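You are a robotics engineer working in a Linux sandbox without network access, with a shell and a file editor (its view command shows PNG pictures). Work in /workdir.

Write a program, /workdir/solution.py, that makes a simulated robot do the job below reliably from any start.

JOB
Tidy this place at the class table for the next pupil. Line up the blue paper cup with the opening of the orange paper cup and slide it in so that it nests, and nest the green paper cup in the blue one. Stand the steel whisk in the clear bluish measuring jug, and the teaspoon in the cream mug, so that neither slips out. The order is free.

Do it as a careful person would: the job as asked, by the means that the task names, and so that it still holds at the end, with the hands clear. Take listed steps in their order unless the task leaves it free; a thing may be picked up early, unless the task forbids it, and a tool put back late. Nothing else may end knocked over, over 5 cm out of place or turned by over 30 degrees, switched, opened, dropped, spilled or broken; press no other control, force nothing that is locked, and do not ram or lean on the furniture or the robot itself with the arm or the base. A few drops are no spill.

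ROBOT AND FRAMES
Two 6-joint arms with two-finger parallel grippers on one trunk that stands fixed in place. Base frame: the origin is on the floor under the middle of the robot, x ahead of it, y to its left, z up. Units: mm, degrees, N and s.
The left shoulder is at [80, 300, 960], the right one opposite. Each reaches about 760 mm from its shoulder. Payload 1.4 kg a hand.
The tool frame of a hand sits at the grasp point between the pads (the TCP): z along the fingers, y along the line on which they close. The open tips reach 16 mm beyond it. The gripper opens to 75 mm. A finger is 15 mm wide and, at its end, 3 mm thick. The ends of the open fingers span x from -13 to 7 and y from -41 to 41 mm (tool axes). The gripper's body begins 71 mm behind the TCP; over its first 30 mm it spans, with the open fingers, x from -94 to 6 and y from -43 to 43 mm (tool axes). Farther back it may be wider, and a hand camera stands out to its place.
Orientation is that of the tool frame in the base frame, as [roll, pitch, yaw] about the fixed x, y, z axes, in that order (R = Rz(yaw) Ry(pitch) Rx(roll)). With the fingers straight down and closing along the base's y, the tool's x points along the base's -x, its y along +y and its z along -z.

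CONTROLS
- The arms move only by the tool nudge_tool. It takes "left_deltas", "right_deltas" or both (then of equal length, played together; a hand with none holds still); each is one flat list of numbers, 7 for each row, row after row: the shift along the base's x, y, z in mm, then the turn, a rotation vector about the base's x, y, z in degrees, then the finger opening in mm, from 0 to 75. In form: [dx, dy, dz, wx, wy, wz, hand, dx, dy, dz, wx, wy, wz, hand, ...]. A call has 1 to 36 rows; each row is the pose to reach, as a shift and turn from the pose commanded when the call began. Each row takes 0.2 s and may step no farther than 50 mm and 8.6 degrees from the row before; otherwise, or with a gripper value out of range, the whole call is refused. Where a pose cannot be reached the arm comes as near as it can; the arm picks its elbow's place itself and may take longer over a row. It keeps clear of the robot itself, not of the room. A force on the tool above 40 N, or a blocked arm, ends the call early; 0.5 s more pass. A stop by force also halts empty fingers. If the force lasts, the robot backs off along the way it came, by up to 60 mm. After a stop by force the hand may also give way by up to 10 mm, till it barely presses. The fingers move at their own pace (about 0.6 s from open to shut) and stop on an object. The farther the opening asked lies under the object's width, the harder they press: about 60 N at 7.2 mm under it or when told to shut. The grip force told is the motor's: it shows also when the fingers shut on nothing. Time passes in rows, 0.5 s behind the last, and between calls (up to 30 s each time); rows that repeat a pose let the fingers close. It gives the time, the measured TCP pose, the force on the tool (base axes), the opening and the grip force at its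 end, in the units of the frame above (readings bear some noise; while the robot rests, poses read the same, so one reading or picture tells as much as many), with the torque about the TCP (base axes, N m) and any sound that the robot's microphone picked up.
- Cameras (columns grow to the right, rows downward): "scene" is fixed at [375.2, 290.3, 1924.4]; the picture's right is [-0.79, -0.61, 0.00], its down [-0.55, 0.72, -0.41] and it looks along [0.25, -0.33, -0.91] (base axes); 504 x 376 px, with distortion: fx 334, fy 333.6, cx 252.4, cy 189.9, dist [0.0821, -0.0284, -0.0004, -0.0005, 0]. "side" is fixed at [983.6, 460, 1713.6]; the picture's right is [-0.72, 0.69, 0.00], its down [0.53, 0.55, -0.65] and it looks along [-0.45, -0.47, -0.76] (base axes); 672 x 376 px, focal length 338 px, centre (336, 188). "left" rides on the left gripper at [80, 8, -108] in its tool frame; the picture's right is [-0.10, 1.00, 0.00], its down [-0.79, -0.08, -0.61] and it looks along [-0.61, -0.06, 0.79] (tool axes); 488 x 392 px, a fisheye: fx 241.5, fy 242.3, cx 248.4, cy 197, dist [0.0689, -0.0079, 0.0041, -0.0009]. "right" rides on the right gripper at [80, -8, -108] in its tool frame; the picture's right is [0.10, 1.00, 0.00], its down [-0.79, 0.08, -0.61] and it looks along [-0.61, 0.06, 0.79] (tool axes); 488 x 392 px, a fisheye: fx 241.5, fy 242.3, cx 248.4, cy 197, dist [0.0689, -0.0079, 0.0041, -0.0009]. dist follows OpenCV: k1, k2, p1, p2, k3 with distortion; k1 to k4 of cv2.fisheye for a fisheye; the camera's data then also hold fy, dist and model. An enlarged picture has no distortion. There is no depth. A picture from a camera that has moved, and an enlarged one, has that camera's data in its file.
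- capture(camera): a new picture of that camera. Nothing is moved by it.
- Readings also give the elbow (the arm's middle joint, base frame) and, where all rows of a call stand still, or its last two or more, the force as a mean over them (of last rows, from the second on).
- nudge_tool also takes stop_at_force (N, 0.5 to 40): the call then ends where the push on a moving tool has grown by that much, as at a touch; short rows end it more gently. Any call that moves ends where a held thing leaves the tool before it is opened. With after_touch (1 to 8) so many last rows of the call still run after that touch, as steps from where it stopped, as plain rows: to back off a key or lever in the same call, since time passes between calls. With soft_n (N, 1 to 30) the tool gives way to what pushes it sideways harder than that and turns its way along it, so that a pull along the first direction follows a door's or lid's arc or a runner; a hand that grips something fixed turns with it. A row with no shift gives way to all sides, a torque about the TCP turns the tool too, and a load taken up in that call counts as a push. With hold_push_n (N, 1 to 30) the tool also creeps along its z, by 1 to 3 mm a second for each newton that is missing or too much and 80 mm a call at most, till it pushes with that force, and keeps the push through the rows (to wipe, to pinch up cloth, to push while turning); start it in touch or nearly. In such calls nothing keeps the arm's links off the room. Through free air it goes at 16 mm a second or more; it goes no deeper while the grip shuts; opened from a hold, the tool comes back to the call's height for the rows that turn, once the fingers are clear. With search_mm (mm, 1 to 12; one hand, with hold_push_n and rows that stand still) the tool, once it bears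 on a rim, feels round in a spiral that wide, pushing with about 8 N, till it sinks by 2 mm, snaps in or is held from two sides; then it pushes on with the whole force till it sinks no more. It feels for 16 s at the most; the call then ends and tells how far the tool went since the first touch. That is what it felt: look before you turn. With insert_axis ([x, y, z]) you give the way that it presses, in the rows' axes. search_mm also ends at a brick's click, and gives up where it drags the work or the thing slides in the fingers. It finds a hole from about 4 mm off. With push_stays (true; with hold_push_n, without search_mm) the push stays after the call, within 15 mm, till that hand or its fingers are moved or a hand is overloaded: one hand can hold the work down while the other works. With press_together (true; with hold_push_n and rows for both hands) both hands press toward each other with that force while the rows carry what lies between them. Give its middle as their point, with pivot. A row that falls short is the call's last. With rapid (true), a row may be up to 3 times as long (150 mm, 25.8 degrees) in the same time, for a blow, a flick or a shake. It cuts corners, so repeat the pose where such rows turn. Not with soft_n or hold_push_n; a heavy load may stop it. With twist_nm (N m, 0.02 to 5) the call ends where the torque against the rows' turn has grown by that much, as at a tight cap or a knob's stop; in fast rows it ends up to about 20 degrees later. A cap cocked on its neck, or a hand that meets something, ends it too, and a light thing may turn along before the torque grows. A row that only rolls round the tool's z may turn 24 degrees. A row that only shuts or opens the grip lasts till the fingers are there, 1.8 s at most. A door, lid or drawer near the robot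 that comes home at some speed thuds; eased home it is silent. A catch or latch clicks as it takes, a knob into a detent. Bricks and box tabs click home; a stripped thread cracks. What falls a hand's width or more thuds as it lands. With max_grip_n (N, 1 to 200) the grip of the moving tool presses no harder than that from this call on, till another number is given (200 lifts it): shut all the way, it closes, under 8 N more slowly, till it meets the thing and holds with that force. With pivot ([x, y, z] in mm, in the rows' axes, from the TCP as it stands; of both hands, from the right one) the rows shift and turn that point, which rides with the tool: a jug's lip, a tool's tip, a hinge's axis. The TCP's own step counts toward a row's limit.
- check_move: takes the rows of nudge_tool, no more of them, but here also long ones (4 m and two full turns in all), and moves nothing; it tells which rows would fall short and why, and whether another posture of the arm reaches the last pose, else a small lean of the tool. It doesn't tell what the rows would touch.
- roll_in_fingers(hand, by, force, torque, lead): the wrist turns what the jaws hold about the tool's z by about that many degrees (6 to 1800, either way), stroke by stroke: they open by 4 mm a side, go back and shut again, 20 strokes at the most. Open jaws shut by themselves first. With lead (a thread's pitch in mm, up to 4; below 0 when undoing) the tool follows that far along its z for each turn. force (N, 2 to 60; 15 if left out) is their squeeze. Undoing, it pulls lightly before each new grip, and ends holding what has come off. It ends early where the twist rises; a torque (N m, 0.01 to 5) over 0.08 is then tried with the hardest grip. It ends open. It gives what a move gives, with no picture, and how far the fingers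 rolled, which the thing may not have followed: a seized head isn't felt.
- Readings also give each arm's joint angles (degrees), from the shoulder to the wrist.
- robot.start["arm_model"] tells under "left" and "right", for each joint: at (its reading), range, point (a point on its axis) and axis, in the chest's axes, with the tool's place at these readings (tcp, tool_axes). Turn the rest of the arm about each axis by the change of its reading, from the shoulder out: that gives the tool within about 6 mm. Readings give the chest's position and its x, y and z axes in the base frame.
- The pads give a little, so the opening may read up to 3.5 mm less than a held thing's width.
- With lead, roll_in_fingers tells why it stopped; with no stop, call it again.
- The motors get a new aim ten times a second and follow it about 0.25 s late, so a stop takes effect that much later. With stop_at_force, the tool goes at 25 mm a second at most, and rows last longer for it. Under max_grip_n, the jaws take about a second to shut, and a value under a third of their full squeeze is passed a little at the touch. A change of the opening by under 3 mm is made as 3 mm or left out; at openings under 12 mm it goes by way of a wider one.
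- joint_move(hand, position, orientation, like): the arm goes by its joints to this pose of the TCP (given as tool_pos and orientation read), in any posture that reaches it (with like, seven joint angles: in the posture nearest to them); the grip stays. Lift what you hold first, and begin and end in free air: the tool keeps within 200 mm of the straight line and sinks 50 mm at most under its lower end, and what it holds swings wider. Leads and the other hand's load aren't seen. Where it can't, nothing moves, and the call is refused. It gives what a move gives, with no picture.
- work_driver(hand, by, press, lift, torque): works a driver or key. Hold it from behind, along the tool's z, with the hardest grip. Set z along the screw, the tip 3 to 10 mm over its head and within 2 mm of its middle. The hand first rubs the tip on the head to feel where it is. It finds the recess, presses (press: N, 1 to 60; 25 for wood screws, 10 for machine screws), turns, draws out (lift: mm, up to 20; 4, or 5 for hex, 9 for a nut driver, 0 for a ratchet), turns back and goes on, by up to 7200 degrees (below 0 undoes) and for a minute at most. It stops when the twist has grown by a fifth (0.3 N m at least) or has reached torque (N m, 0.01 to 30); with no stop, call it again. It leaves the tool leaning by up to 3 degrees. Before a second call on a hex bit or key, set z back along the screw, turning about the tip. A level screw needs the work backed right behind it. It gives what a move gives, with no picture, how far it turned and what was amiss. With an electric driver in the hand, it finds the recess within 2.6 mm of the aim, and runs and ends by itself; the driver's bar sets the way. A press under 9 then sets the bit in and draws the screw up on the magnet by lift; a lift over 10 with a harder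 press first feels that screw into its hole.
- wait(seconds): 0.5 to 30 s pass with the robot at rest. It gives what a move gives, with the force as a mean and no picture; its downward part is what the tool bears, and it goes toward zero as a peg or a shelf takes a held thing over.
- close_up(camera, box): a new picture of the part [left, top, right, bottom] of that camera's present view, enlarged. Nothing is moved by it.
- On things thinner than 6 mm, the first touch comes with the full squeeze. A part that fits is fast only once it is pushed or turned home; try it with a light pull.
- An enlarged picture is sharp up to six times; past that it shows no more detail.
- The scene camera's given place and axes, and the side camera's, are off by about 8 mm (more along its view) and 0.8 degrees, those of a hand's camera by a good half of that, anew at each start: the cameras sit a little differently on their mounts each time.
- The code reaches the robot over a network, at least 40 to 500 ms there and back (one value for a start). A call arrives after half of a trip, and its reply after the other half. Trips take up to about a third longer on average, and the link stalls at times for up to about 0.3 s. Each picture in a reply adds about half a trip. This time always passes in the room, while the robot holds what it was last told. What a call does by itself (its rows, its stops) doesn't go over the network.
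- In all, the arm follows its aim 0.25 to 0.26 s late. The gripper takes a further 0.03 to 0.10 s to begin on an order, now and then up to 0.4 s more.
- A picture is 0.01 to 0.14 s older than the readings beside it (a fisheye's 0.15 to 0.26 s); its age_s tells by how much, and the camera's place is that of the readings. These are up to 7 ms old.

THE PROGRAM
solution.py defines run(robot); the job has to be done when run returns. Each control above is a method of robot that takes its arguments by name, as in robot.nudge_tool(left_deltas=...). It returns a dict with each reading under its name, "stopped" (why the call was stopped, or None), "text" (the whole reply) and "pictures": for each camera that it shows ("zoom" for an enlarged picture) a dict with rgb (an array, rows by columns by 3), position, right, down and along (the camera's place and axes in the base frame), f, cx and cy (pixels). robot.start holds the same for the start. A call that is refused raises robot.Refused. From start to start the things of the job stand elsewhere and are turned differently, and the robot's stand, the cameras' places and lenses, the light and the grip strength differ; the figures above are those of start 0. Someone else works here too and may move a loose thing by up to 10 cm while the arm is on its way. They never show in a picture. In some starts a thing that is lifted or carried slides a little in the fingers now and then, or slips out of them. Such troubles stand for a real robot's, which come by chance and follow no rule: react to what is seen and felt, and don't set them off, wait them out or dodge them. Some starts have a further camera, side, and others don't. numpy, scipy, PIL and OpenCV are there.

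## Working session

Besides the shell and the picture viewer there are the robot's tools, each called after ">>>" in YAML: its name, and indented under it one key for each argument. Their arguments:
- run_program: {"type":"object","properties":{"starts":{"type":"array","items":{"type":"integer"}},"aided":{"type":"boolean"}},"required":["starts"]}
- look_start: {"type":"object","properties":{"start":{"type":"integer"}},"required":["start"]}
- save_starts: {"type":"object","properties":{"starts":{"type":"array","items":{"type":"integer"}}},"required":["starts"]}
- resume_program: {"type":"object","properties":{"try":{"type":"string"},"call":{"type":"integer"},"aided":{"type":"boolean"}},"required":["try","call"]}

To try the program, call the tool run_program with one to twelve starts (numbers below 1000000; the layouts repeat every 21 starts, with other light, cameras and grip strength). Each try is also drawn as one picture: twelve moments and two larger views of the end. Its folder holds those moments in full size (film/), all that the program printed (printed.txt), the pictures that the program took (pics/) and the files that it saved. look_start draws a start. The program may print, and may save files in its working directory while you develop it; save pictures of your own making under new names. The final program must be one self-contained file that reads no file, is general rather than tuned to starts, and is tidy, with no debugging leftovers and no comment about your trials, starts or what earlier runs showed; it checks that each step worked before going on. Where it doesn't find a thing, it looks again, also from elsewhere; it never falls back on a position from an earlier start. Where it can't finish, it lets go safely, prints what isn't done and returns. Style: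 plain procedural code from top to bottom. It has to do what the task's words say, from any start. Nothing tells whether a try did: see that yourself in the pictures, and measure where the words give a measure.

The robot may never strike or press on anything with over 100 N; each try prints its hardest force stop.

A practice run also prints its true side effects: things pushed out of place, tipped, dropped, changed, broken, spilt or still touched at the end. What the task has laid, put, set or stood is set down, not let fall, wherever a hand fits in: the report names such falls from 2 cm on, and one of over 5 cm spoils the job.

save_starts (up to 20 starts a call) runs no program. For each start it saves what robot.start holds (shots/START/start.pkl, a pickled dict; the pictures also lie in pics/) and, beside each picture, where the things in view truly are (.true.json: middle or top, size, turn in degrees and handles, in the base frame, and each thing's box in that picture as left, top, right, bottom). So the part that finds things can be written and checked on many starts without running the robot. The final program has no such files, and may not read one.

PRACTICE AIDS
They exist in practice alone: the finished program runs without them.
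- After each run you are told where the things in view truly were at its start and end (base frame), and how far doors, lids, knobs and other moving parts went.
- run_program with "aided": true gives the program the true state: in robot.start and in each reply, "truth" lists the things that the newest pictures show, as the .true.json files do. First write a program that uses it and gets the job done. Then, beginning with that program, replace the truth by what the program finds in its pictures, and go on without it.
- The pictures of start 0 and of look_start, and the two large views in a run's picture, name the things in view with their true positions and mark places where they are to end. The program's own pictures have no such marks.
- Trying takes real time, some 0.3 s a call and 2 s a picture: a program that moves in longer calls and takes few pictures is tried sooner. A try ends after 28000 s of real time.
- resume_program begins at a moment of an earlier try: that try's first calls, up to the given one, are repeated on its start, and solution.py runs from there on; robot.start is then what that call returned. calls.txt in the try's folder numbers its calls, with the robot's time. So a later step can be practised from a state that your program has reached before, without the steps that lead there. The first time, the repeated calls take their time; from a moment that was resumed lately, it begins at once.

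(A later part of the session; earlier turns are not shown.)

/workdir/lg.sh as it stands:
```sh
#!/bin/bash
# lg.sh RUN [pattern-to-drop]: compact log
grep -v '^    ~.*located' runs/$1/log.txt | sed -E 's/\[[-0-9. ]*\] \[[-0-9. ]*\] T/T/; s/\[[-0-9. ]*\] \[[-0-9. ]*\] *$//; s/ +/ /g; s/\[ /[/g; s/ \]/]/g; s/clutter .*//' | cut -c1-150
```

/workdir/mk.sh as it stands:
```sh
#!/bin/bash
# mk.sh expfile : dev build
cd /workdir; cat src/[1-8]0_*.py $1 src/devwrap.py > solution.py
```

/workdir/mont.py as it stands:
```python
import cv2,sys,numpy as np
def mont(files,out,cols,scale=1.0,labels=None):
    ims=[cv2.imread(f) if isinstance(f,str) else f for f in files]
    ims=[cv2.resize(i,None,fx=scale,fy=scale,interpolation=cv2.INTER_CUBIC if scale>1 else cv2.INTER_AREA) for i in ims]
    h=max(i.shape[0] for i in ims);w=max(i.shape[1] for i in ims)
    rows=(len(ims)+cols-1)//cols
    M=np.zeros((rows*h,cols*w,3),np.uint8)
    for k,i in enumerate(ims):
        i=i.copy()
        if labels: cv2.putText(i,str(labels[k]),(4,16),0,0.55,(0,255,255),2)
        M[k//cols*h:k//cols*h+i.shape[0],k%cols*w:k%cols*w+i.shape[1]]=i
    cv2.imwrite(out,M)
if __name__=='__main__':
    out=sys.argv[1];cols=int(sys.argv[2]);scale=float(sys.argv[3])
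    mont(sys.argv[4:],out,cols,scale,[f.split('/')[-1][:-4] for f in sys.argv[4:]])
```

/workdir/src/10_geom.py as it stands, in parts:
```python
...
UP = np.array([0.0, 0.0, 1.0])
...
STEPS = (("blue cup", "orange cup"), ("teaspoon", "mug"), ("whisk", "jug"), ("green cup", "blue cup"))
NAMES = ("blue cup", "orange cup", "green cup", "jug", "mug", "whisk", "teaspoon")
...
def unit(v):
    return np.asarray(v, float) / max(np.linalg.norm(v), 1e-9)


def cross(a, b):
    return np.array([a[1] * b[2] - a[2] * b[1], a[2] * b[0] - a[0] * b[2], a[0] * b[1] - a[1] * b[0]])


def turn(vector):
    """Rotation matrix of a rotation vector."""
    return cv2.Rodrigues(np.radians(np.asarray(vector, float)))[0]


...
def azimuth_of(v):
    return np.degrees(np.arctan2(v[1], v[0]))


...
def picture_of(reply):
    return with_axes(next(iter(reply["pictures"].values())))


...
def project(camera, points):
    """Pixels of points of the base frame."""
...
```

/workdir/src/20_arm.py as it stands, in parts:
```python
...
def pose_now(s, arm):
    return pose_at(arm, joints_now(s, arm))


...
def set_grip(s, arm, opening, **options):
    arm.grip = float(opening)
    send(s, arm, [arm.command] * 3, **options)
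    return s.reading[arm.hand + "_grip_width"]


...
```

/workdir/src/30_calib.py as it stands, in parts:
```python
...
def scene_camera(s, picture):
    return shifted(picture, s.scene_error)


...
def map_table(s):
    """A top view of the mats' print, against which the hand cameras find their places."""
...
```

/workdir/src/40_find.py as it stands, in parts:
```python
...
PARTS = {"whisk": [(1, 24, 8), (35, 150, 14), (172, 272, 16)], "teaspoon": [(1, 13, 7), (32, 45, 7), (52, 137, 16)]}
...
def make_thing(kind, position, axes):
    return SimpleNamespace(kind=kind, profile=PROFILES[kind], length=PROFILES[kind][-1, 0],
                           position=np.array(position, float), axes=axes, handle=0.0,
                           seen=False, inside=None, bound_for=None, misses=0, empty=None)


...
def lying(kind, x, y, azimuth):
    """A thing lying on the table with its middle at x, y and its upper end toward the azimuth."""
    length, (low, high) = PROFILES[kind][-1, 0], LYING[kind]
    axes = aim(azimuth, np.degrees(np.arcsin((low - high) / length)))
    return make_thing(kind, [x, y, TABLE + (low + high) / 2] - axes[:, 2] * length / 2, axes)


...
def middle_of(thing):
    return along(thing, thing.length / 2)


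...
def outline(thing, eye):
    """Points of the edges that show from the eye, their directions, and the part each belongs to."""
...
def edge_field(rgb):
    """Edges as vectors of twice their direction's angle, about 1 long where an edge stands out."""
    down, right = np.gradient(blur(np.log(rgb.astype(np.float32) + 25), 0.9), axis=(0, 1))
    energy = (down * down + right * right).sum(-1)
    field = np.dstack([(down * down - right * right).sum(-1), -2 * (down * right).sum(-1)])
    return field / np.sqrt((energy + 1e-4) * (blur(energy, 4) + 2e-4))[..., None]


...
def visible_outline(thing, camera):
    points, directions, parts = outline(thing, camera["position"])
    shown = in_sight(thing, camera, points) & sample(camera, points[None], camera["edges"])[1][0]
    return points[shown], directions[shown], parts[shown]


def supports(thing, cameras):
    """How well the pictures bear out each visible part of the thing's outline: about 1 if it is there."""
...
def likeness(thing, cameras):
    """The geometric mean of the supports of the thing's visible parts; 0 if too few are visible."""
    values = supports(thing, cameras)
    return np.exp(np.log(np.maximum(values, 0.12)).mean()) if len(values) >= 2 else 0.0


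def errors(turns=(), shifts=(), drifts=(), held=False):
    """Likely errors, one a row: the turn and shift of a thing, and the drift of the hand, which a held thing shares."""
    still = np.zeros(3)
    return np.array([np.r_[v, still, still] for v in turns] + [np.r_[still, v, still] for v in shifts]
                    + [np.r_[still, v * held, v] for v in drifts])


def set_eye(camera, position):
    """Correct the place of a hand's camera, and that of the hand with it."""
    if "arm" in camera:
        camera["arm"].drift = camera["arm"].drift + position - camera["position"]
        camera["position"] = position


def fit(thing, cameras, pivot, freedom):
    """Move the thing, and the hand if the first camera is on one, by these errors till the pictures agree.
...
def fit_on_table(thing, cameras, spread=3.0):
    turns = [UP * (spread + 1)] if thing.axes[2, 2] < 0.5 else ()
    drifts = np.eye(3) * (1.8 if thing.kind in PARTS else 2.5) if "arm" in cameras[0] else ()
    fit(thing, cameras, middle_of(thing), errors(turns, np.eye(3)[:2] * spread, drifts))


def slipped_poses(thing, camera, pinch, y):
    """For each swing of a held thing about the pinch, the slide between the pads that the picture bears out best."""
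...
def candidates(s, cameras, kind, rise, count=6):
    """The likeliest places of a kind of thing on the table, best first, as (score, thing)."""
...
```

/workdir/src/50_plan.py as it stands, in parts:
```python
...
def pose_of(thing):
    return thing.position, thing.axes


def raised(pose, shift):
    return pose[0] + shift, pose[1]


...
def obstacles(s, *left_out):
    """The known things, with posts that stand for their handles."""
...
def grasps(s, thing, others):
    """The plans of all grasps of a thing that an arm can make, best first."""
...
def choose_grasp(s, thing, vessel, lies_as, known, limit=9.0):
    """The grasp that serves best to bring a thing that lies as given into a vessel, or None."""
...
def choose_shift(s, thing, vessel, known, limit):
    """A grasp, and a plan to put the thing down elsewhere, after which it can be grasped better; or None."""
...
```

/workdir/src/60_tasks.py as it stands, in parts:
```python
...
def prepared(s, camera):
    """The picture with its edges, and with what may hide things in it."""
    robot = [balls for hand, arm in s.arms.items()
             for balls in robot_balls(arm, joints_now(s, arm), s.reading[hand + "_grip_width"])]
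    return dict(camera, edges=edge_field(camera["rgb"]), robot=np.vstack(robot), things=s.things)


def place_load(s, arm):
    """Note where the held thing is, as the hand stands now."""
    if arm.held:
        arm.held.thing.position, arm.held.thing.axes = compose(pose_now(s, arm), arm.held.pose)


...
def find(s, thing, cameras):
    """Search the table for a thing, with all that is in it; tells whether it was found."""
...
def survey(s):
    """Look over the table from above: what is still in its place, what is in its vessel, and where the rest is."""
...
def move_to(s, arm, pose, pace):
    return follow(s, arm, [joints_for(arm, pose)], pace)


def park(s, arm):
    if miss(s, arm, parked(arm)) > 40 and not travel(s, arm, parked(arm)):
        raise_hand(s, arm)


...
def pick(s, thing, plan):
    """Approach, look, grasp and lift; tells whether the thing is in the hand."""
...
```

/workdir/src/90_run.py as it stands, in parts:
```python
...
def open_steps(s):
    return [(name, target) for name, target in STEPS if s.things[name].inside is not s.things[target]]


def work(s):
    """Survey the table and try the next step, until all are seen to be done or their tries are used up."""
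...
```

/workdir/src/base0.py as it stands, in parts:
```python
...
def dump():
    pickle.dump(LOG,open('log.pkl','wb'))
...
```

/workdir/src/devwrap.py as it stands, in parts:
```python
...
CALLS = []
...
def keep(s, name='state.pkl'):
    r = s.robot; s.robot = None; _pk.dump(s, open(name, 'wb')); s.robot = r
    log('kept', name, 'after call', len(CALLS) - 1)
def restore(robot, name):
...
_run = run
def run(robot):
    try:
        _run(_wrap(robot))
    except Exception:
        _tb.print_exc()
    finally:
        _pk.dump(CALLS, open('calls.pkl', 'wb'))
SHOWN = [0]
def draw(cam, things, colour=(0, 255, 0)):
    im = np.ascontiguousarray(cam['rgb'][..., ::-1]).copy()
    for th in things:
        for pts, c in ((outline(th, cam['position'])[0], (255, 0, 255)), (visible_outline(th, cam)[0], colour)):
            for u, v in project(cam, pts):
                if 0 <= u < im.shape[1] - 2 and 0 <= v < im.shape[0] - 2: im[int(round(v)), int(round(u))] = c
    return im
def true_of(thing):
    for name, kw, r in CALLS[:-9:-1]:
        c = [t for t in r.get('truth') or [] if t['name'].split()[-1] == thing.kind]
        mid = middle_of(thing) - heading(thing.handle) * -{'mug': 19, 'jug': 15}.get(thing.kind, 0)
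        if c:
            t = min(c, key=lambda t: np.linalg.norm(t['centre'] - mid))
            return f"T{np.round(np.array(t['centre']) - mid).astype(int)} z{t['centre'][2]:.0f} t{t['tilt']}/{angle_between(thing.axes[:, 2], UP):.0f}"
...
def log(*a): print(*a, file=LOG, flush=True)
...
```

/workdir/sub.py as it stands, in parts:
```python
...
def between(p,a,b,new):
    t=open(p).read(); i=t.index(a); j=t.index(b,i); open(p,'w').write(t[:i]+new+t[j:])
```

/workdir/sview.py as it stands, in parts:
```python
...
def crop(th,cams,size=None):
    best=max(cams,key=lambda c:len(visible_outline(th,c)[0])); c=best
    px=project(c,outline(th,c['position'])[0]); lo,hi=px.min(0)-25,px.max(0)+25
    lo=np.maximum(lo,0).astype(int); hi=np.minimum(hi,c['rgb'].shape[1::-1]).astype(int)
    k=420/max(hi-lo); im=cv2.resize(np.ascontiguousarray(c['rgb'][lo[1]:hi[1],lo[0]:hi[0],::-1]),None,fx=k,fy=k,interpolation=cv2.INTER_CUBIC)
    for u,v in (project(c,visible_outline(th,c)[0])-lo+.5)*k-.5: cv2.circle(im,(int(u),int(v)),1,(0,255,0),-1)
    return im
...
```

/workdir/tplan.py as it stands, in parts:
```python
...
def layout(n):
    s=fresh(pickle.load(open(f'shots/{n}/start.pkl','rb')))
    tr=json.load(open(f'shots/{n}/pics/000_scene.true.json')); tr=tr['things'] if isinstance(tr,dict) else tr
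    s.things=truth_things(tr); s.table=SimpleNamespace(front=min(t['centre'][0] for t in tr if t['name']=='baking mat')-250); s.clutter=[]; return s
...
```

```bash
cd /workdir; for s in 16 23 40 12; do head -1 runs/024_start$s/log.txt; done; cat > src/exp9.py <<'E'


TRIES = 12
E
python - <<'E'
src=open('/workdir/src/90_run.py').read()
head=src[:src.index('def run(robot):')]
open('/workdir/src/exp9.py','w').write(head+'''def run(robot):
    s = restore(robot, '/workdir/runs/024_start16/state2.pkl')
    survey(s)
    thing, vessel = s.things["blue cup"], s.things["orange cup"]
    plan = choose_grasp(s, thing, vessel, thing, {})
    arm = plan.arm
    pick(s, thing, plan)
    p, r = pose_now(s, arm)
    move_to(s, arm, (p + [70, -20, 70], r), 20)
    p, r = pose_now(s, arm)
    move_to(s, arm, (p + [0, 0, -20], turn(r[:, 1] * 40) @ r), 20)
    set_grip(s, arm, 30)
    place_load(s, arm)
    thing.seen, arm.held = False, None
    log('DROPPED', len(CALLS) - 1)
    park(s, arm)
    keep(s, 'state3.pkl')
    globals()['STEPS'] = STEPS[:1]
    work(s)
    print(open_steps(s))
''')
E
./mk.sh src/exp9.py; grep -n "def restore" -A3 src/devwrap.py | head -5
```

```text
kept state2.pkl after call 52
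kept state2.pkl after call 51
kept state2.pkl after call 49
kept state2.pkl after call 48
20:def restore(robot, name):
21-    s = _pk.load(open(name, 'rb')); s.robot = robot
22-    s.reading = robot.wait(seconds=0.5)
23-    for h, arm in s.arms.items():
```

>>> resume_program:
  try: "runs/024_start16"
  call: 52
  aided: true

```text
start 16: the program ran to its end; ended at 219 s after 80 calls; force stops 0; side effects: cup b tipped; picture: runs/025_start16/film.png
truly, at the start (base frame, mm): paper cup middle [385.0, 175.0, 901.0], turned 32.0 degrees; paper cup middle [602.0, 99.0, 902.0], turned 176.0 degrees; paper cup middle [690.0, 380.0, 902.0], turned -34.0 degrees; whisk middle [471.0, -265.0, 877.0], turned 72.0 degrees; measuring jug middle [654.0, -353.0, 924.0], turned -56.0 degrees; teaspoon middle [551.0, -35.0, 858.0], turned 171.0 degrees; mug middle [710.0, -29.0, 899.0], turned -40.0 degrees; baking mat middle [655.0, -155.0, 851.0], its own corners [[405.0, 185.0, 851.0], [405.0, -495.0, 851.0], [905.0, -495.0, 851.0], [905.0, 185.0, 851.0]], 100% lying open; lidded tub middle [660.0, 540.0, 884.0], turned -164.0 degrees; lidded tub lid middle [660.0, 540.0, 916.0], turned -164.0 degrees; baking mat middle [650.0, 553.0, 851.0], its own corners [[400.0, 898.0, 851.0], [400.0, 208.0, 851.0], [900.0, 208.0, 851.0], [900.0, 898.0, 851.0]], 100% lying open
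truly, at the end (base frame, mm): paper cup middle [492.0, 154.0, 884.0], turned 77.0 degrees; paper cup middle [602.0, 99.0, 902.0], turned 176.0 degrees; paper cup middle [690.0, 380.0, 902.0], turned -34.0 degrees; whisk middle [471.0, -265.0, 877.0], turned 72.0 degrees; measuring jug middle [654.0, -353.0, 924.0], turned -56.0 degrees; teaspoon middle [551.0, -35.0, 858.0], turned 171.0 degrees; mug middle [710.0, -29.0, 899.0], turned -40.0 degrees
[('blue cup', 'orange cup')]
```

```bash
cd /workdir; ./lg.sh 025_start16 | head -50; ls runs/025_start16
```

```text
SURVEY c13 unseen ['whisk'] 
 [1] c17 located cup mv [0.3 0.1 0.] 0.0d L1.30 T[7 1 0] z901 t2/0 D [-0.3 -0.4 -0.8]
 c18 t131 err [-0.4 0.3 -2.3] 0.3 F [-1. -1.2 0.2] w 40.0 0.0 
 [2] c21 located cup mv [-0. 0.1 0.] 0.0d L1.23 T[7 0 0] z901 t2/0 D [-1.2 -1.9 -0.6]
 c22 t135 err [-0.4 -0.6 -1.4] 0.2 F [-0.8 -0.5 1.3] w 40.0 0.1 
 c23 t138 err [0.1 -0.2 -2.1] 0.4 F [-2.5 0. 2.4] w 6.7 15.5 closed
 [3] c27 held cup mv [2.3 -0.9 -0.8] 3.0d L1.31 T[5 0 0] z930 t3/3 D [-0.8 -1.6 -0.6]
DROPPED 30
kept state3.pkl after call 32
SURVEY c44 unseen ['whisk'] 
PLAN cup None None
ROUND ('blue cup', 'orange cup') 8 c 44
SURVEY c56 unseen ['whisk'] 
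PLAN cup None None
ROUND ('blue cup', 'orange cup') 4 c 56
SURVEY c68 unseen [] 
PLAN cup None None
ROUND ('blue cup', 'orange cup') 0 c 68
SURVEY c80 unseen [] 
calls.pkl
calls.txt
film
film.png
log.txt
look01_located.jpg
look02_located.jpg
look03_held.jpg
pics
printed.txt
solution.py
state3.pkl
```

```bash
cd /workdir; grep -E '~.*(whisk|cup)' runs/025_start16/log.txt | cut -c1-120 | head -40; grep -E '~.*(whisk)' runs/024_start16/log.txt | cut -c1-120 | head; cat esurvey.py | head -40
```

```text
    ~ c13 located cup mv [-1.  -0.1  0. ] 0.0d L1.34 T[7 1 0] z901 t2/0
    ~ c13 located cup mv [-0.6 -0.2  0. ] 0.0d L1.48 T[5 1 1] z902 t0/0
    ~ c13 located cup mv [ 0.7 -0.3  0. ] 0.0d L1.49 T[3 0 1] z902 t0/0
    ~ c13 located whisk mv [-0.6 -2.9  0. ] 0.9d L0.74 T[8 7 7] z877 t1/94
    ~ c13 located whisk mv [0.6 0.5 0. ] 0.7d L0.66 T[ -87 -461    7] z877 t1/94
    ~ c13 located whisk mv [ 2.7 -0.4  0. ] 0.8d L0.46 T[ -59 -469    7] z877 t1/94
    ~ c44 located cup mv [-0.  0.  0.] 0.0d L1.48 T[5 1 1] z902 t0/0
    ~ c44 located cup mv [-0. -0.  0.] 0.0d L1.49 T[3 0 1] z902 t0/0
    ~ c44 located cup mv [-0.4 -0.1  0. ] 0.0d L0.44 T[-12 -25 -17] z884 t83/0
    ~ c44 located cup mv [-0.4  0.9  0. ] 0.0d L0.37 T[-33 389   1] z902 t0/0
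    ~ c44 located cup mv [-0.1  1.2  0. ] 0.0d L0.60 T[  51 -126    1] z902 t0/0
    ~ c44 located cup mv [-0.  0.  0.] 0.0d L1.37 T[ 5  0 -1] z884 t83/82
    ~ c44 located whisk mv [-0.6 -3.   0. ] 0.8d L0.74 T[8 8 7] z877 t1/94
    ~ c56 located cup mv [0. 0. 0.] 0.0d L1.37 T[ 5  0 -1] z884 t83/82
    ~ c56 located cup mv [ 0. -0.  0.] 0.0d L1.49 T[5 1 1] z902 t0/0
    ~ c56 located cup mv [0. 0. 0.] 0.0d L1.49 T[3 0 1] z902 t0/0
    ~ c56 located whisk mv [-0.5 -2.9  0. ] 0.8d L0.73 T[8 7 7] z877 t1/94
    ~ c68 located cup mv [-0. -0.  0.] 0.0d L1.37 T[ 5  0 -1] z884 t83/82
    ~ c68 located cup mv [-0. -0.  0.] 0.0d L1.48 T[5 1 1] z902 t0/0
    ~ c68 located cup mv [-0.  0.  0.] 0.0d L1.49 T[3 0 1] z902 t0/0
    ~ c68 located whisk mv [-1.7 -4.1  0. ] 0.2d L0.85 T[9 9 7] z877 t1/94
    ~ c80 located cup mv [-0.  0.  0.] 0.0d L1.37 T[ 5  0 -1] z884 t83/82
    ~ c80 located cup mv [0. 0. 0.] 0.0d L1.48 T[5 1 1] z902 t0/0
    ~ c80 located cup mv [-0. -0.  0.] 0.0d L1.49 T[3 0 1] z902 t0/0
    ~ c80 located whisk mv [-1.6  0.5  0. ] 2.1d L0.96 T[10  8  7] z877 t1/94
    ~ c64 located whisk mv [-1.6 -4.2  0. ] 0.1d L0.84 T[9 9 7] z877 t1/94
    ~ c110 located whisk mv [-0.2  0.4  0. ] 0.2d L0.85 T[9 8 7] z877 t1/94
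    ~ c147 located whisk mv [-1.2  0.3  0. ] 2.2d L0.94 T[11  8  7] z877 t1/94
    ~ c193 located whisk mv [-0.8  0.2  0. ] 0.6d L0.93 T[12  8  7] z877 t1/94
from elooks import *
import re
out={}
for f in sys.argv[1:]:
    S=pickle.load(open(f'runs/{f}/samples.pkl','rb')); cache={}
    for c,tag,n,cams,tr in S:
        if len(cams)==2 or tag!='located' or not n.endswith('cup'): continue
        things=cams[0]['things']
        for t in things.values(): t.profile=PROFILES[t.kind]; t.length=t.profile[-1,0]
        if c not in cache: cache={c:[edge_field(x['rgb']) for x in cams]}
        cams=[dict(x,edges=e) for x,e in zip(cams,cache[c])]; th=things[n]; fit_on_table(th,cams)
        e=[float(v) for v in tr[2:tr.index(']')].split()] if tr else [99,0,0]
        true=np.hypot(*e[:2])<20 and abs(e[2])<8 and int(re.search(r' t(\d+)',tr)[1])<10
        out.setdefault((true,len(cams)==1),[]).append((round(likeness(th,cams),2),f[2:]+':'+str(c)))
for k,v in out.items(): v.sort(reverse=not k[0]); print('true' if k[0] else 'false','hand' if k[1] else 'above',len(v),'median',v[len(v)//2][0],[(float(a),b) for a,b in v[:6]])
```

```bash
cd /workdir; cat elooks.py | head -30; cat tfall.py; cat samples.py
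```

```text
"""elooks.py kinds variant-dict...: refit the recorded two-camera looks"""
import sys,pickle,glob,copy,numpy as np
src=''.join(open(f).read() for f in sorted(glob.glob('src/[1-6]0_*.py')))
exec('\n'.join(l for l in src.split('\n') if not l.endswith('#DBG')))
np.set_printoptions(precision=1,suppress=True,linewidth=200)
def truth_of(th,o):
    c=[t for t in o['truth'] if t['name'].split()[-1]==th.kind]
    mid=middle_of(th)-heading(th.handle)*-{'mug':19,'jug':15}.get(th.kind,0)+o['gauge']
    if not c: return None,None
    t=min(c,key=lambda t:np.linalg.norm(t['centre']-mid)); return np.array(t['centre'])-mid,t['tilt']
def cams_of(o,v):
    things=copy.deepcopy(o['cams'][0]['things']); th=things[o['name']]
    for t in things.values(): t.profile=PROFILES[t.kind]; t.length=t.profile[-1,0]
    cams=[dict(c,things=things) for c in o['cams']]
    rgb=cams[0]['rgb']
    if v.get('open') and th.kind=='cup': rgb=cv2.morphologyEx(rgb,cv2.MORPH_OPEN,disc(v['open']))
    cams[0]['edges']=edge_field(rgb); cams[1]['edges']=edge_field(cams[1]['rgb'])
    cams[0]['arm']=SimpleNamespace(drift=np.zeros(3))
    return things,cams
def tool_of(cam):
    side=1 if True else -1
    lens=np.array([[-0.10,1.0,0],[-0.79,-0.08,-0.61],[-0.61,-0.06,0.79]]).T
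    lens=np.array([[0,1.0,0],[-0.79,0,-0.61],[-0.61,0,0.79]]).T
    ax=cam['axes']@lens.T; return cam['position']-ax@[80,0,-108],ax
def held_fit(th,cams,v):
    p,ax=tool_of(cams[0]); x,y,z=ax.T; d=v.get('drift',0)
    fit(th,cams[:1] if v.get('own') else cams,p+z*10,errors([y*6,x*2,z*2],[x*3,y*1.5,z*3],np.eye(3)*d if d else [],held=True))
def table_fit(th,cams,v):
    d=v.get('drift',0); sp=v.get('spread',3)
    fit(th,cams,middle_of(th),errors([UP*3]*(th.kind in PARTS),np.eye(3)[:2]*sp,np.eye(3)*d if d else []))
from elooks import *
from sview import crop
from mont import mont
import time
S=pickle.load(open('runs/021_start40/samples.pkl','rb')); s=pickle.load(open('runs/021_start40/state2.pkl','rb')); C=pickle.load(open('runs/021_start40/calls.pkl','rb'))
done=set(); ims=[]
for c,tag,n,cams,tr in S:
    if len(cams)<3 or c<380 or c in done or len(done)>1: continue
    done.add(c); s.things=cams[0]['things']
    for t in s.things.values(): t.profile=PROFILES[t.kind]; t.length=t.profile[-1,0]; t.seen=t.seen and t.kind!='cup'
    cams=[dict(x,edges=edge_field(x['rgb'])) for x in cams]
    print(c,[(t['centre'],t['yaw'],t['tilt']) for t in next(r['truth'] for _,_,r in C[c::-1] if len(r.get('truth') or [])>7) if t['name']=='paper cup'])
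    for name in CUPS:
        t0=time.time(); g=fallen(s,s.things[name],cams); print(name,middle_of(g),round(azimuth_of(g.axes[:,2])),f'{likeness(g,cams):.2f} {time.time()-t0:.0f}s'); ims.append(crop(g,cams))
mont(ims,'v/a.jpg',3)
"""samples.py RUN: replay and keep every presence test (thing, cameras, distance from the truth) in RUN/samples.pkl"""
import sys,copy,pickle,numpy as np
from replay import replay
out=[]
def patch(ns):
    def show(s,tag,thing,cameras,before):
        things=copy.deepcopy(s.things); name=next(n for n,t in s.things.items() if t is thing)
        cams=[{k:v for k,v in dict(c,things=things).items() if k!='edges'} for c in cameras]
        out.append((len(ns['CALLS'])-1,tag,name,cams,ns['true_of'](thing)))
    ns['show']=show
replay(sys.argv[1],patch=patch)
pickle.dump(out,open(f'runs/{sys.argv[1]}/samples.pkl','wb')); print(len(out))
```

```bash
cd /workdir; export OMP_NUM_THREADS=1; cat > mkfirst.py <<'E'
"""first-survey candidates of the utensils, for every calibrated state"""
from elooks import *
import os
out=[]
for f in sorted(glob.glob('runs/0*/state2.pkl')):
    d=f.rsplit('/',1)[0]; s=pickle.load(open(f,'rb')); C=pickle.load(open(d+'/calls.pkl','rb'))
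    T=C[0][2].get('truth')
    if not T: continue
    for arm in s.arms.values(): arm.__dict__.setdefault('drift',np.zeros(3))
    s.things={name: make_thing(name.split()[-1], np.zeros(3), np.eye(3)) for name in NAMES}; map_table(s)
    above=[prepared(s,scene_camera(s,t)) for t in s.tiles]
    for kind in ('whisk','teaspoon'):
        c=candidates(s,above,kind,0,3); t=[t for t in T if t['name']==kind][0]
        for score,g in c:
            true=np.hypot(*(middle_of(g)-t['centre'])[:2])<30
            cams=[{k:v for k,v in x.items() if k!='edges'} for x in above if len(visible_outline(g,x)[0])]
            out.append((d[5:],kind,true,g,cams,t))
    print(d,end=' ',flush=True)
pickle.dump(out,open('v/first.pkl','wb'))
E
time python mkfirst.py; ls -la v/first.pkl
```

```text
runs/006_start0 runs/006_start10 runs/006_start15 runs/006_start19 runs/006_start3 runs/006_start5 runs/006_start6 runs/006_start8 runs/017_start1 runs/017_start5 runs/020_start12 runs/020_start19 runs/020_start2 runs/020_start4 runs/020_start8 runs/020_start9 runs/021_start12 runs/021_start16 runs/021_start23 runs/021_start24 runs/021_start36 runs/021_start40 runs/024_start12 runs/024_start16 runs/024_start23 runs/024_start40 -rw-r--r-- 1 agent agent 109028498 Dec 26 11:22 v/first.pkl
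real	2m30.456s
user	2m26.790s
sys	0m6.539s
```

```bash
cd /workdir; export OMP_NUM_THREADS=1; cat > efirst.py <<'E'
from elooks import *
D=pickle.load(open('v/first.pkl','rb')); res={}
exec(sys.argv[1] if len(sys.argv)>1 else '')
for run,kind,true,g,cams,t in D:
    cams=[dict(c,edges=edge_field(c['rgb'])) for c in cams]; L=[]
    for i in range(int(sys.argv[2]) if len(sys.argv)>2 else 3):
        fit_on_table(g,cams); L.append(likeness(g,cams))
    res.setdefault((kind,true),[]).append((run,L,(azimuth_of(g.axes[:,2])-t['yaw']+90)%180-90))
for k,v in res.items():
    A=np.array([L for _,L,_ in v]); o=np.argsort(A[:,0]*(1 if k[1] else -1))
    print(k,len(v),'median',np.round(np.median(A,0),2).tolist(),'worst',np.round(A.min(0) if k[1] else A.max(0),2).tolist())
    print('   ',[(v[i][0][1:],np.round(A[i],2).tolist()) for i in o[:5]])
    if k[1]: print('    yaw err',np.round([e for _,_,e in v]).astype(int).tolist())
E
time python efirst.py
```

```text
('whisk', np.True_) 28 median [1.04, 1.03, 1.03] worst [0.43, 0.43, 0.43]
    [('06_start15', [0.43, 0.43, 0.43]), ('20_start12', [0.48, 0.53, 0.55]), ('24_start16', [0.73, 0.88, 0.86]), ('21_start12', [0.77, 0.77, 0.77]), ('24_start12', [0.79, 0.76, 0.76])]
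    yaw err [0, -1, 1, 5, 1, 1, 1, 0, 0, 0, 1, -1, -4, 1, 2, 0, 0, 1, 0, 0, 2, 1, 0, 0, 0, 0, 2, 1]
('whisk', np.False_) 50 median [0.53, 0.53, 0.53] worst [0.88, 0.88, 0.88]
    [('06_start15', [0.88, 0.88, 0.88]), ('21_start36', [0.86, 0.85, 0.85]), ('20_start9', [0.73, 0.72, 0.72]), ('20_start4', [0.7, 0.7, 0.67]), ('24_start16', [0.68, 0.68, 0.68])]
('teaspoon', np.True_) 26 median [1.14, 1.14, 1.14] worst [0.89, 0.88, 0.9]
    [('17_start5', [0.89, 0.88, 0.95]), ('06_start5', [0.91, 0.88, 0.9]), ('21_start24', [0.97, 0.96, 0.96]), ('06_start3', [1.05, 1.05, 1.05]), ('06_start15', [1.06, 1.06, 1.06])]
    yaw err [0, 1, 2, 1, 3, 2, 1, 1, 1, 2, 2, 1, 1, 1, 1, 1, 2, 1, 0, 3, 0, 1, 2, 1, 0, 1]
('teaspoon', np.False_) 52 median [0.58, 0.59, 0.6] worst [0.91, 0.91, 0.92]
    [('20_start4', [0.91, 0.88, 0.88]), ('21_start36', [0.88, 0.85, 0.86]), ('20_start8', [0.87, 0.88, 0.87]), ('21_start12', [0.86, 0.86, 0.85]), ('20_start4', [0.86, 0.91, 0.92])]
real	1m1.203s
user	1m0.224s
sys	0m0.948s
```

```bash
cd /workdir; export OMP_NUM_THREADS=1; cat sview.py | head -20; cat > vfirst.py <<'E'
from elooks import *
from sview import crop
from mont import mont
D=pickle.load(open('v/first.pkl','rb')); ims=[]
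np.set_printoptions(precision=2)
for run,kind,true,g,cams,t in D:
    if kind=='whisk' and true and run in ('024_start16','024_start12','021_start16','024_start23'):
        cams=[dict(c,edges=edge_field(c['rgb'])) for c in cams]
        fit_on_table(g,cams); print(run,likeness(g,cams),[supports(g,[c]) for c in cams])
        c=max(cams,key=lambda c:len(visible_outline(g,c)[0])); px=project(c,outline(g,c['position'])[0]); lo=np.maximum(px.min(0).astype(int)-20,0); hi=px.max(0).astype(int)+20
        im=cv2.resize(c['rgb'][lo[1]:hi[1],lo[0]:hi[0],::-1],None,fx=3,fy=3,interpolation=cv2.INTER_CUBIC)
        for u,v in (px-lo+0.5)*3-0.5: cv2.circle(im,(int(u),int(v)),1,(0,255,0),-1)
        ims.append(im)
H=max(i.shape[0] for i in ims); cv2.imwrite('v/a.jpg',np.hstack([np.pad(i,((0,H-i.shape[0]),(0,4),(0,0))) for i in ims]))
E
python vfirst.py
```

```text
import sys,pickle,glob,re,numpy as np
src=''.join(open(f).read() for f in sorted(glob.glob('src/[1-6]0_*.py')))
exec('\n'.join(l for l in src.split('\n') if not l.endswith('#DBG')))
from mont import mont
np.set_printoptions(precision=1,suppress=True,linewidth=200)
def crop(th,cams,size=None):
    best=max(cams,key=lambda c:len(visible_outline(th,c)[0])); c=best
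    px=project(c,outline(th,c['position'])[0]); lo,hi=px.min(0)-25,px.max(0)+25
    lo=np.maximum(lo,0).astype(int); hi=np.minimum(hi,c['rgb'].shape[1::-1]).astype(int)
    k=420/max(hi-lo); im=cv2.resize(np.ascontiguousarray(c['rgb'][lo[1]:hi[1],lo[0]:hi[0],::-1]),None,fx=k,fy=k,interpolation=cv2.INTER_CUBIC)
    for u,v in (project(c,visible_outline(th,c)[0])-lo+.5)*k-.5: cv2.circle(im,(int(u),int(v)),1,(0,255,0),-1)
    return im
if __name__=='__main__':
    ims=[]
    for spec in sys.argv[1:]:
        run,call,name,*tag=spec.split(':'); S=pickle.load(open(f'runs/{run}/samples.pkl','rb'))
        for c,t,n,cams,tr in S:
            if c==int(call) and n==name and (not tag or t==tag[0]):
                cams=[dict(x,edges=edge_field(x['rgb'])) for x in cams]; th=cams[0]['things'][n]
                print(spec,t,supports(th,cams),tr); ims.append(crop(th,cams)); break
021_start16 0.8467521337149211 [array([0.97, 1.28, 1.28, 1.24, 0.92, 0.83, 0.45, 0.32]), array([1.01, 1.27]), array([0.92, 1.32, 1.38, 1.23, 0.93, 0.79, 0.54, 0.09]), array([1.04, 1.27])]
024_start12 0.7890480453659078 [array([ 1.1 ,  0.97,  1.49, -0.32]), array([1.35, 1.3 , 1.05, 1.02]), array([ 1.05,  0.94,  1.49,  0.86, -0.49,  0.06]), array([1.39, 1.36, 1.06, 1.08])]
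024_start16 0.7288701913351602 [array([ 0.9 ,  1.28,  1.35,  1.26,  0.95,  0.85, -0.04,  0.24]), array([1.01, 1.31]), array([0.86, 1.42, 1.41, 1.27, 0.93, 0.82, 0.08, 0.01]), array([0.97, 1.28])]
024_start23 1.0475051738113421 [array([1.02, 1.23, 1.5 , 0.73, 0.91, 1.08]), array([1.31, 1.02, 1.21, 1.5 , 1.06, 0.4 ]), array([0.84, 1.21, 1.5 , 0.95, 0.94, 1.07]), array([1.2 , 1.14, 1.02, 1.26, 1.5 , 1.08, 0.55])]
```

View /workdir/v/a.jpg

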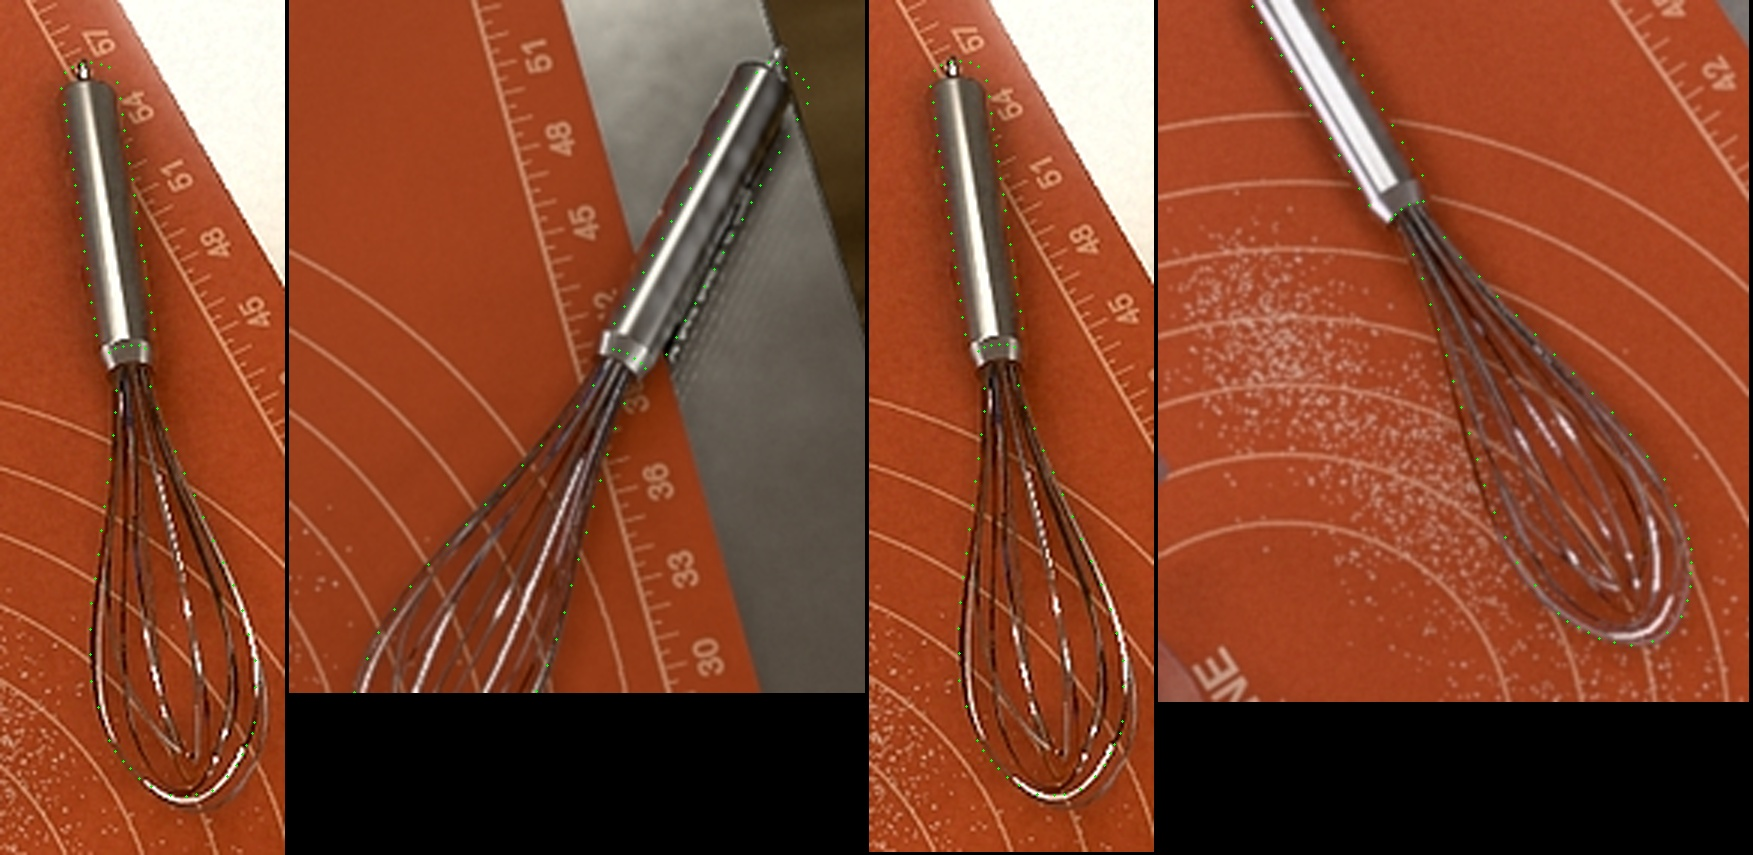

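```bash
cd /workdir; export OMP_NUM_THREADS=1; cat > v/ms.py <<'E'
_fot=fit_on_table
def fit_on_table(thing,cameras,spread=3.0):
    start=pose_of(thing); fits=[]
    z=unit(thing.axes[:,2]*[1,1,0]); 
    for a,b in OFFS:
        thing.position,thing.axes=raised(start,z*a+cross(UP,z)*b)
        sc=fit(thing,cameras,middle_of(thing),errors([UP*(spread+1)],np.eye(3)[:2]*spread))
        fits.append((sc if BY=='score' else likeness(thing,cameras),pose_of(thing)))
    thing.position,thing.axes=max(fits,key=first_of)[1]
E
(python efirst.py "OFFS=[(0,0),(-6,0),(6,0)];BY='like';exec(open('v/ms.py').read())" 1 > v/o1.txt &  python efirst.py "OFFS=[(0,0),(-6,0),(6,0)];BY='score';exec(open('v/ms.py').read())" 1 > v/o2.txt; wait); cat v/o1.txt v/o2.txt
```

```text
('whisk', np.True_) 28 median [1.05] worst [0.44]
    [('06_start15', [0.44]), ('20_start12', [0.66]), ('20_start12', [0.82]), ('24_start16', [0.9]), ('21_start16', [0.91])]
    yaw err [0, -1, 2, 4, 1, 1, 1, -1, 0, 0, 1, 0, -1, 1, 2, 0, 0, 1, 0, 0, 2, 1, 0, 1, 0, 0, 2, 1]
('whisk', np.False_) 50 median [0.55] worst [0.9]
    [('06_start15', [0.9]), ('21_start36', [0.86]), ('20_start9', [0.73]), ('20_start4', [0.7]), ('24_start16', [0.68])]
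('teaspoon', np.True_) 26 median [1.18] worst [0.94]
    [('17_start5', [0.94]), ('06_start5', [0.96]), ('21_start24', [0.97]), ('06_start3', [1.05]), ('06_start15', [1.06])]
    yaw err [0, 1, 2, 1, 3, 1, 1, 1, 1, 1, 2, 1, 1, 1, 1, 1, 2, 1, 1, 3, 0, 1, 2, 1, 0, 1]
('teaspoon', np.False_) 52 median [0.62] worst [0.94]
    [('20_start4', [0.94]), ('20_start4', [0.94]), ('20_start2', [0.92]), ('21_start36', [0.88]), ('20_start8', [0.88])]
('whisk', np.True_) 28 median [1.04] worst [0.44]
    [('06_start15', [0.44]), ('20_start12', [0.55]), ('24_start12', [0.78]), ('21_start12', [0.79]), ('20_start12', [0.82])]
    yaw err [1, -1, 1, 4, 1, 1, 1, 0, 0, 0, 1, 0, -4, 1, 2, 0, 0, 1, 0, 0, 2, 1, 0, 1, 0, 0, 2, 1]
('whisk', np.False_) 50 median [0.54] worst [0.88]
    [('06_start15', [0.88]), ('21_start36', [0.86]), ('20_start9', [0.71]), ('20_start4', [0.7]), ('24_start16', [0.68])]
('teaspoon', np.True_) 26 median [1.14] worst [0.89]
    [('17_start5', [0.89]), ('06_start5', [0.91]), ('21_start24', [0.97]), ('06_start3', [1.05]), ('06_start15', [1.06])]
    yaw err [0, 1, 2, 1, 3, 2, 1, 1, 1, 2, 2, 1, 1, 1, 1, 1, 2, 1, 0, 3, 0, 1, 2, 1, 0, 1]
('teaspoon', np.False_) 52 median [0.61] worst [0.94]
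    [('20_start4', [0.94]), ('20_start4', [0.94]), ('20_start8', [0.87]), ('21_start12', [0.86]), ('24_start12', [0.86])]
```

```bash
cd /workdir; export OMP_NUM_THREADS=1; cat sub.py; python - <<'E'
from sub import *
between('src/40_find.py','def fit_on_table(','def slipped_poses(','''def fit_on_table(thing, cameras, spread=3.0):
    """Fit a thing that stands or lies on the table; a utensil is tried from three places along its length."""
    turns = [UP * (spread + 1)] if thing.axes[2, 2] < 0.5 else ()
    drifts = np.eye(3) * (1.8 if thing.kind in PARTS else 2.5) if "arm" in cameras[0] else ()
    start, eye, fits = pose_of(thing), cameras[0]["position"], []
    for shift in (0, -6, 6) if thing.kind in PARTS else [0]:
        thing.position, thing.axes = raised(start, start[1][:, 2] * [shift, shift, 0])
        set_eye(cameras[0], eye)
        fit(thing, cameras, middle_of(thing), errors(turns, np.eye(3)[:2] * spread, drifts))
        fits.append((likeness(thing, cameras), pose_of(thing), cameras[0]["position"]))
    _, (thing.position, thing.axes), eye = max(fits, key=first_of)
    set_eye(cameras[0], eye)


''')
E
grep -n "def fit_on_table" -A18 src/40_find.py; cat tplan.py | head -40
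```

```text
def sub(p,*pairs):
    t=open(p).read()
    for a,b in pairs:
        assert t.count(a)==1,(p,a,t.count(a)); t=t.replace(a,b)
    open(p,'w').write(t)
def between(p,a,b,new):
    t=open(p).read(); i=t.index(a); j=t.index(b,i); open(p,'w').write(t[:i]+new+t[j:])
203:def fit_on_table(thing, cameras, spread=3.0):
204-    """Fit a thing that stands or lies on the table; a utensil is tried from three places along its length."""
205-    turns = [UP * (spread + 1)] if thing.axes[2, 2] < 0.5 else ()
206-    drifts = np.eye(3) * (1.8 if thing.kind in PARTS else 2.5) if "arm" in cameras[0] else ()
207-    start, eye, fits = pose_of(thing), cameras[0]["position"], []
208-    for shift in (0, -6, 6) if thing.kind in PARTS else [0]:
209-        thing.position, thing.axes = raised(start, start[1][:, 2] * [shift, shift, 0])
210-        set_eye(cameras[0], eye)
211-        fit(thing, cameras, middle_of(thing), errors(turns, np.eye(3)[:2] * spread, drifts))
212-        fits.append((likeness(thing, cameras), pose_of(thing), cameras[0]["position"]))
213-    _, (thing.position, thing.axes), eye = max(fits, key=first_of)
214-    set_eye(cameras[0], eye)
215-
216-
217-def slipped_poses(thing, camera, pinch, y):
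218-    """For each swing of a held thing about the pinch, the slide between the pads that the picture bears out best."""
219-    across = unit(cross(y, thing.axes[:, 2]))
220-    slides = np.array([cross(across, y) * a + across * b
221-                       for a, b in product(range(-26, 7, 2), range(-24, 25, 3) if thing.kind == "cup" else (-2, 0, 2))])
exec(open('dev.py').read())
def truth_things(truth):
    things={}; cups=list(CUPS)
    for t in truth:
        n=t['name']
        if n=='paper cup': things[cups.pop(0)]=make_thing('cup',[*t['centre'][:2],TABLE],np.eye(3))
        if n in('mug','measuring jug'):
            k=n.split()[-1]; c=np.array(t['centre'])-(19 if k=='mug' else 15)*heading(t['yaw']); things[k]=make_thing(k,[c[0],c[1],TABLE],np.eye(3)); things[k].handle=t['yaw']
        if n in PARTS: things[n]=lying(n,*t['centre'][:2],t['yaw']+180)
    return things
def layout(n):
    s=fresh(pickle.load(open(f'shots/{n}/start.pkl','rb')))
    tr=json.load(open(f'shots/{n}/pics/000_scene.true.json')); tr=tr['things'] if isinstance(tr,dict) else tr
    s.things=truth_things(tr); s.table=SimpleNamespace(front=min(t['centre'][0] for t in tr if t['name']=='baking mat')-250); s.clutter=[]; return s
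if __name__=='__main__':
  order=[STEPS[int(c)] for c in sys.argv[3]]; back=float(sys.argv[4])
  for n in range(int(sys.argv[1]),int(sys.argv[2])):
    s=layout(n); out=[]; t0=time.time()
    for arm in s.arms.values(): arm.error[9]=-back
    for a,b in order:
        th,v=s.things[a],s.things[b]; known={}; r=choose_grasp(s,th,v,th,known); pre=''
        if not r or r.cost>3 and th.kind!="cup":
            sh=choose_shift(s,th,v,known,r.cost-0.5 if r else 15)
            if sh:
                pre=f"[{r.cost if r else 99:.0f}{sh[0].arm.hand[0]}]"
                th.position,th.axes=compose(sh[1].poses[-1],holding(th,sh[0].poses[-1]).pose); r=choose_grasp(s,th,v,th,known)
        if r:
            arm=r.arm; p=r.poses[-1]; pitch=angle_between(p[1][:,2],UP)-90
            held=holding(th,(p[0],p[1]@turn([0,max(FLATTEST_PINCH-pitch,0)*(th.kind=='cup'),0])))
            w=placing(s,arm,held,v); p2=pose_at(arm,w[1][-1]); th.position,th.axes=compose(p2,held.pose); L=angle_between(th.axes[:,2],UP)
            if th.kind=='cup': th.position,th.axes=v.position+UP*34,np.eye(3)
            else:
                toward,(aside,lean)=azimuth_of(th.axes[:,2]),SLANT[th.kind]; th.position,th.axes=along(v,FLOOR[v.kind])-heading(toward)*aside,leaning(toward,lean+7)
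            th.inside=v
            out.append(f"{a[:2]} {pre}{arm.hand[0]}{r.cost:.1f} "+(f"p{pitch:.0f}" if th.kind=='cup' else '')+f"L{L:.0f}")
        else: out.append(a[:2]+' NONE')
    print(n,'|'.join(out),round(time.time()-t0),flush=True)
```

```bash
cd /workdir; export OMP_NUM_THREADS=1; cat dev.py; cat > tlie.py <<'E'
import sys; args=sys.argv[1:]; __name__='x'
exec(open('tplan.py').read())
s=layout(16)
for arm in s.arms.values(): arm.error[9]=-12
print(s.arms['left'].limits.tolist())
th,v=s.things['blue cup'],s.things['orange cup']
for x,y in ((492,154),(450,300),(600,260),(700,180)):
    out=[]
    for az in range(0,360,45):
        g=lying('cup',x,y,az); th.position,th.axes=pose_of(g); t0=time.time()
        G=grasps(s,th,obstacles(s,th)); known={}; r=choose_grasp(s,th,v,th,known)
        sh=None if r else choose_shift(s,th,v,known,15)
        out.append(f"{az}:{len(G)}/"+(f"{r.cost:.1f}{r.arm.hand[0]}" if r else 'S' if sh else '-'))
    print(x,y,' '.join(out),flush=True)
E
time python tlie.py
```

```text
import glob,pickle,time,sys,json
for f in sorted(glob.glob('/workdir/src/[1-9]0_*.py')): exec(compile(open(f).read(),f,'exec'))
log=show=lambda *a: None
np.set_printoptions(suppress=True,linewidth=200,precision=2)
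sys.path.insert(0,'/workdir')
from mont import mont
def save(name,im): cv2.imwrite(name,np.ascontiguousarray(np.clip(im,0,255).astype(np.uint8)[...,::-1] if im.ndim==3 else np.clip(im,0,255).astype(np.uint8)))
def fresh(start):
    return SimpleNamespace(reading=start,scene=with_axes(start['pictures']['scene']),first={h:with_axes(start['pictures'][h]) for h in HANDS},arms={h:describe_arm(start,h) for h in HANDS},scene_error=np.zeros(6),views=[],things={})
[[-148.0, 173.0], [-88.0, 118.0], [21.77, 175.0], [-88.0, 88.0], [2.0, 178.0], [-118.0, 118.0]]
492 154 0:0/- 45:29/0.7l 90:97/0.0l 135:55/0.0l 180:76/0.0l 225:125/0.0l 270:104/0.0l 315:0/-
450 300 0:0/- 45:14/1.9l 90:84/0.0l 135:77/0.0l 180:38/2.0r 225:102/0.0l 270:127/0.0l 315:28/1.9l
600 260 0:0/- 45:0/- 90:51/0.0l 135:55/0.0l 180:16/0.0l 225:58/0.0l 270:0/- 315:0/-
700 180 0:0/- 45:0/- 90:0/- 135:19/0.0l 180:7/2.6l 225:0/- 270:0/- 315:0/-
real	0m10.789s
user	0m10.738s
sys	0m0.032s
```

```bash
cd /workdir; export OMP_NUM_THREADS=1; cat > tlie2.py <<'E'
from elooks import *
from sview import crop
from mont import mont
s=pickle.load(open('runs/025_start16/state3.pkl','rb')); C=pickle.load(open('runs/025_start16/calls.pkl','rb'))
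above=[prepared(s,scene_camera(s,picture_of(r))) for n,kw,r in C[33:45]]
th=s.things['blue cup']; print(find(s,th,above),middle_of(th),azimuth_of(th.axes[:,2]),likeness(th,above))
print(len(grasps(s,th,obstacles(s,th))),len(grasps(s,th,[])))
mont([crop(th,above)],'v/a.jpg',1)
E
python tlie2.py
```

```text
True [487.  153.9 885.2] 6.776207347875679 1.3712249107039343
0 0
```

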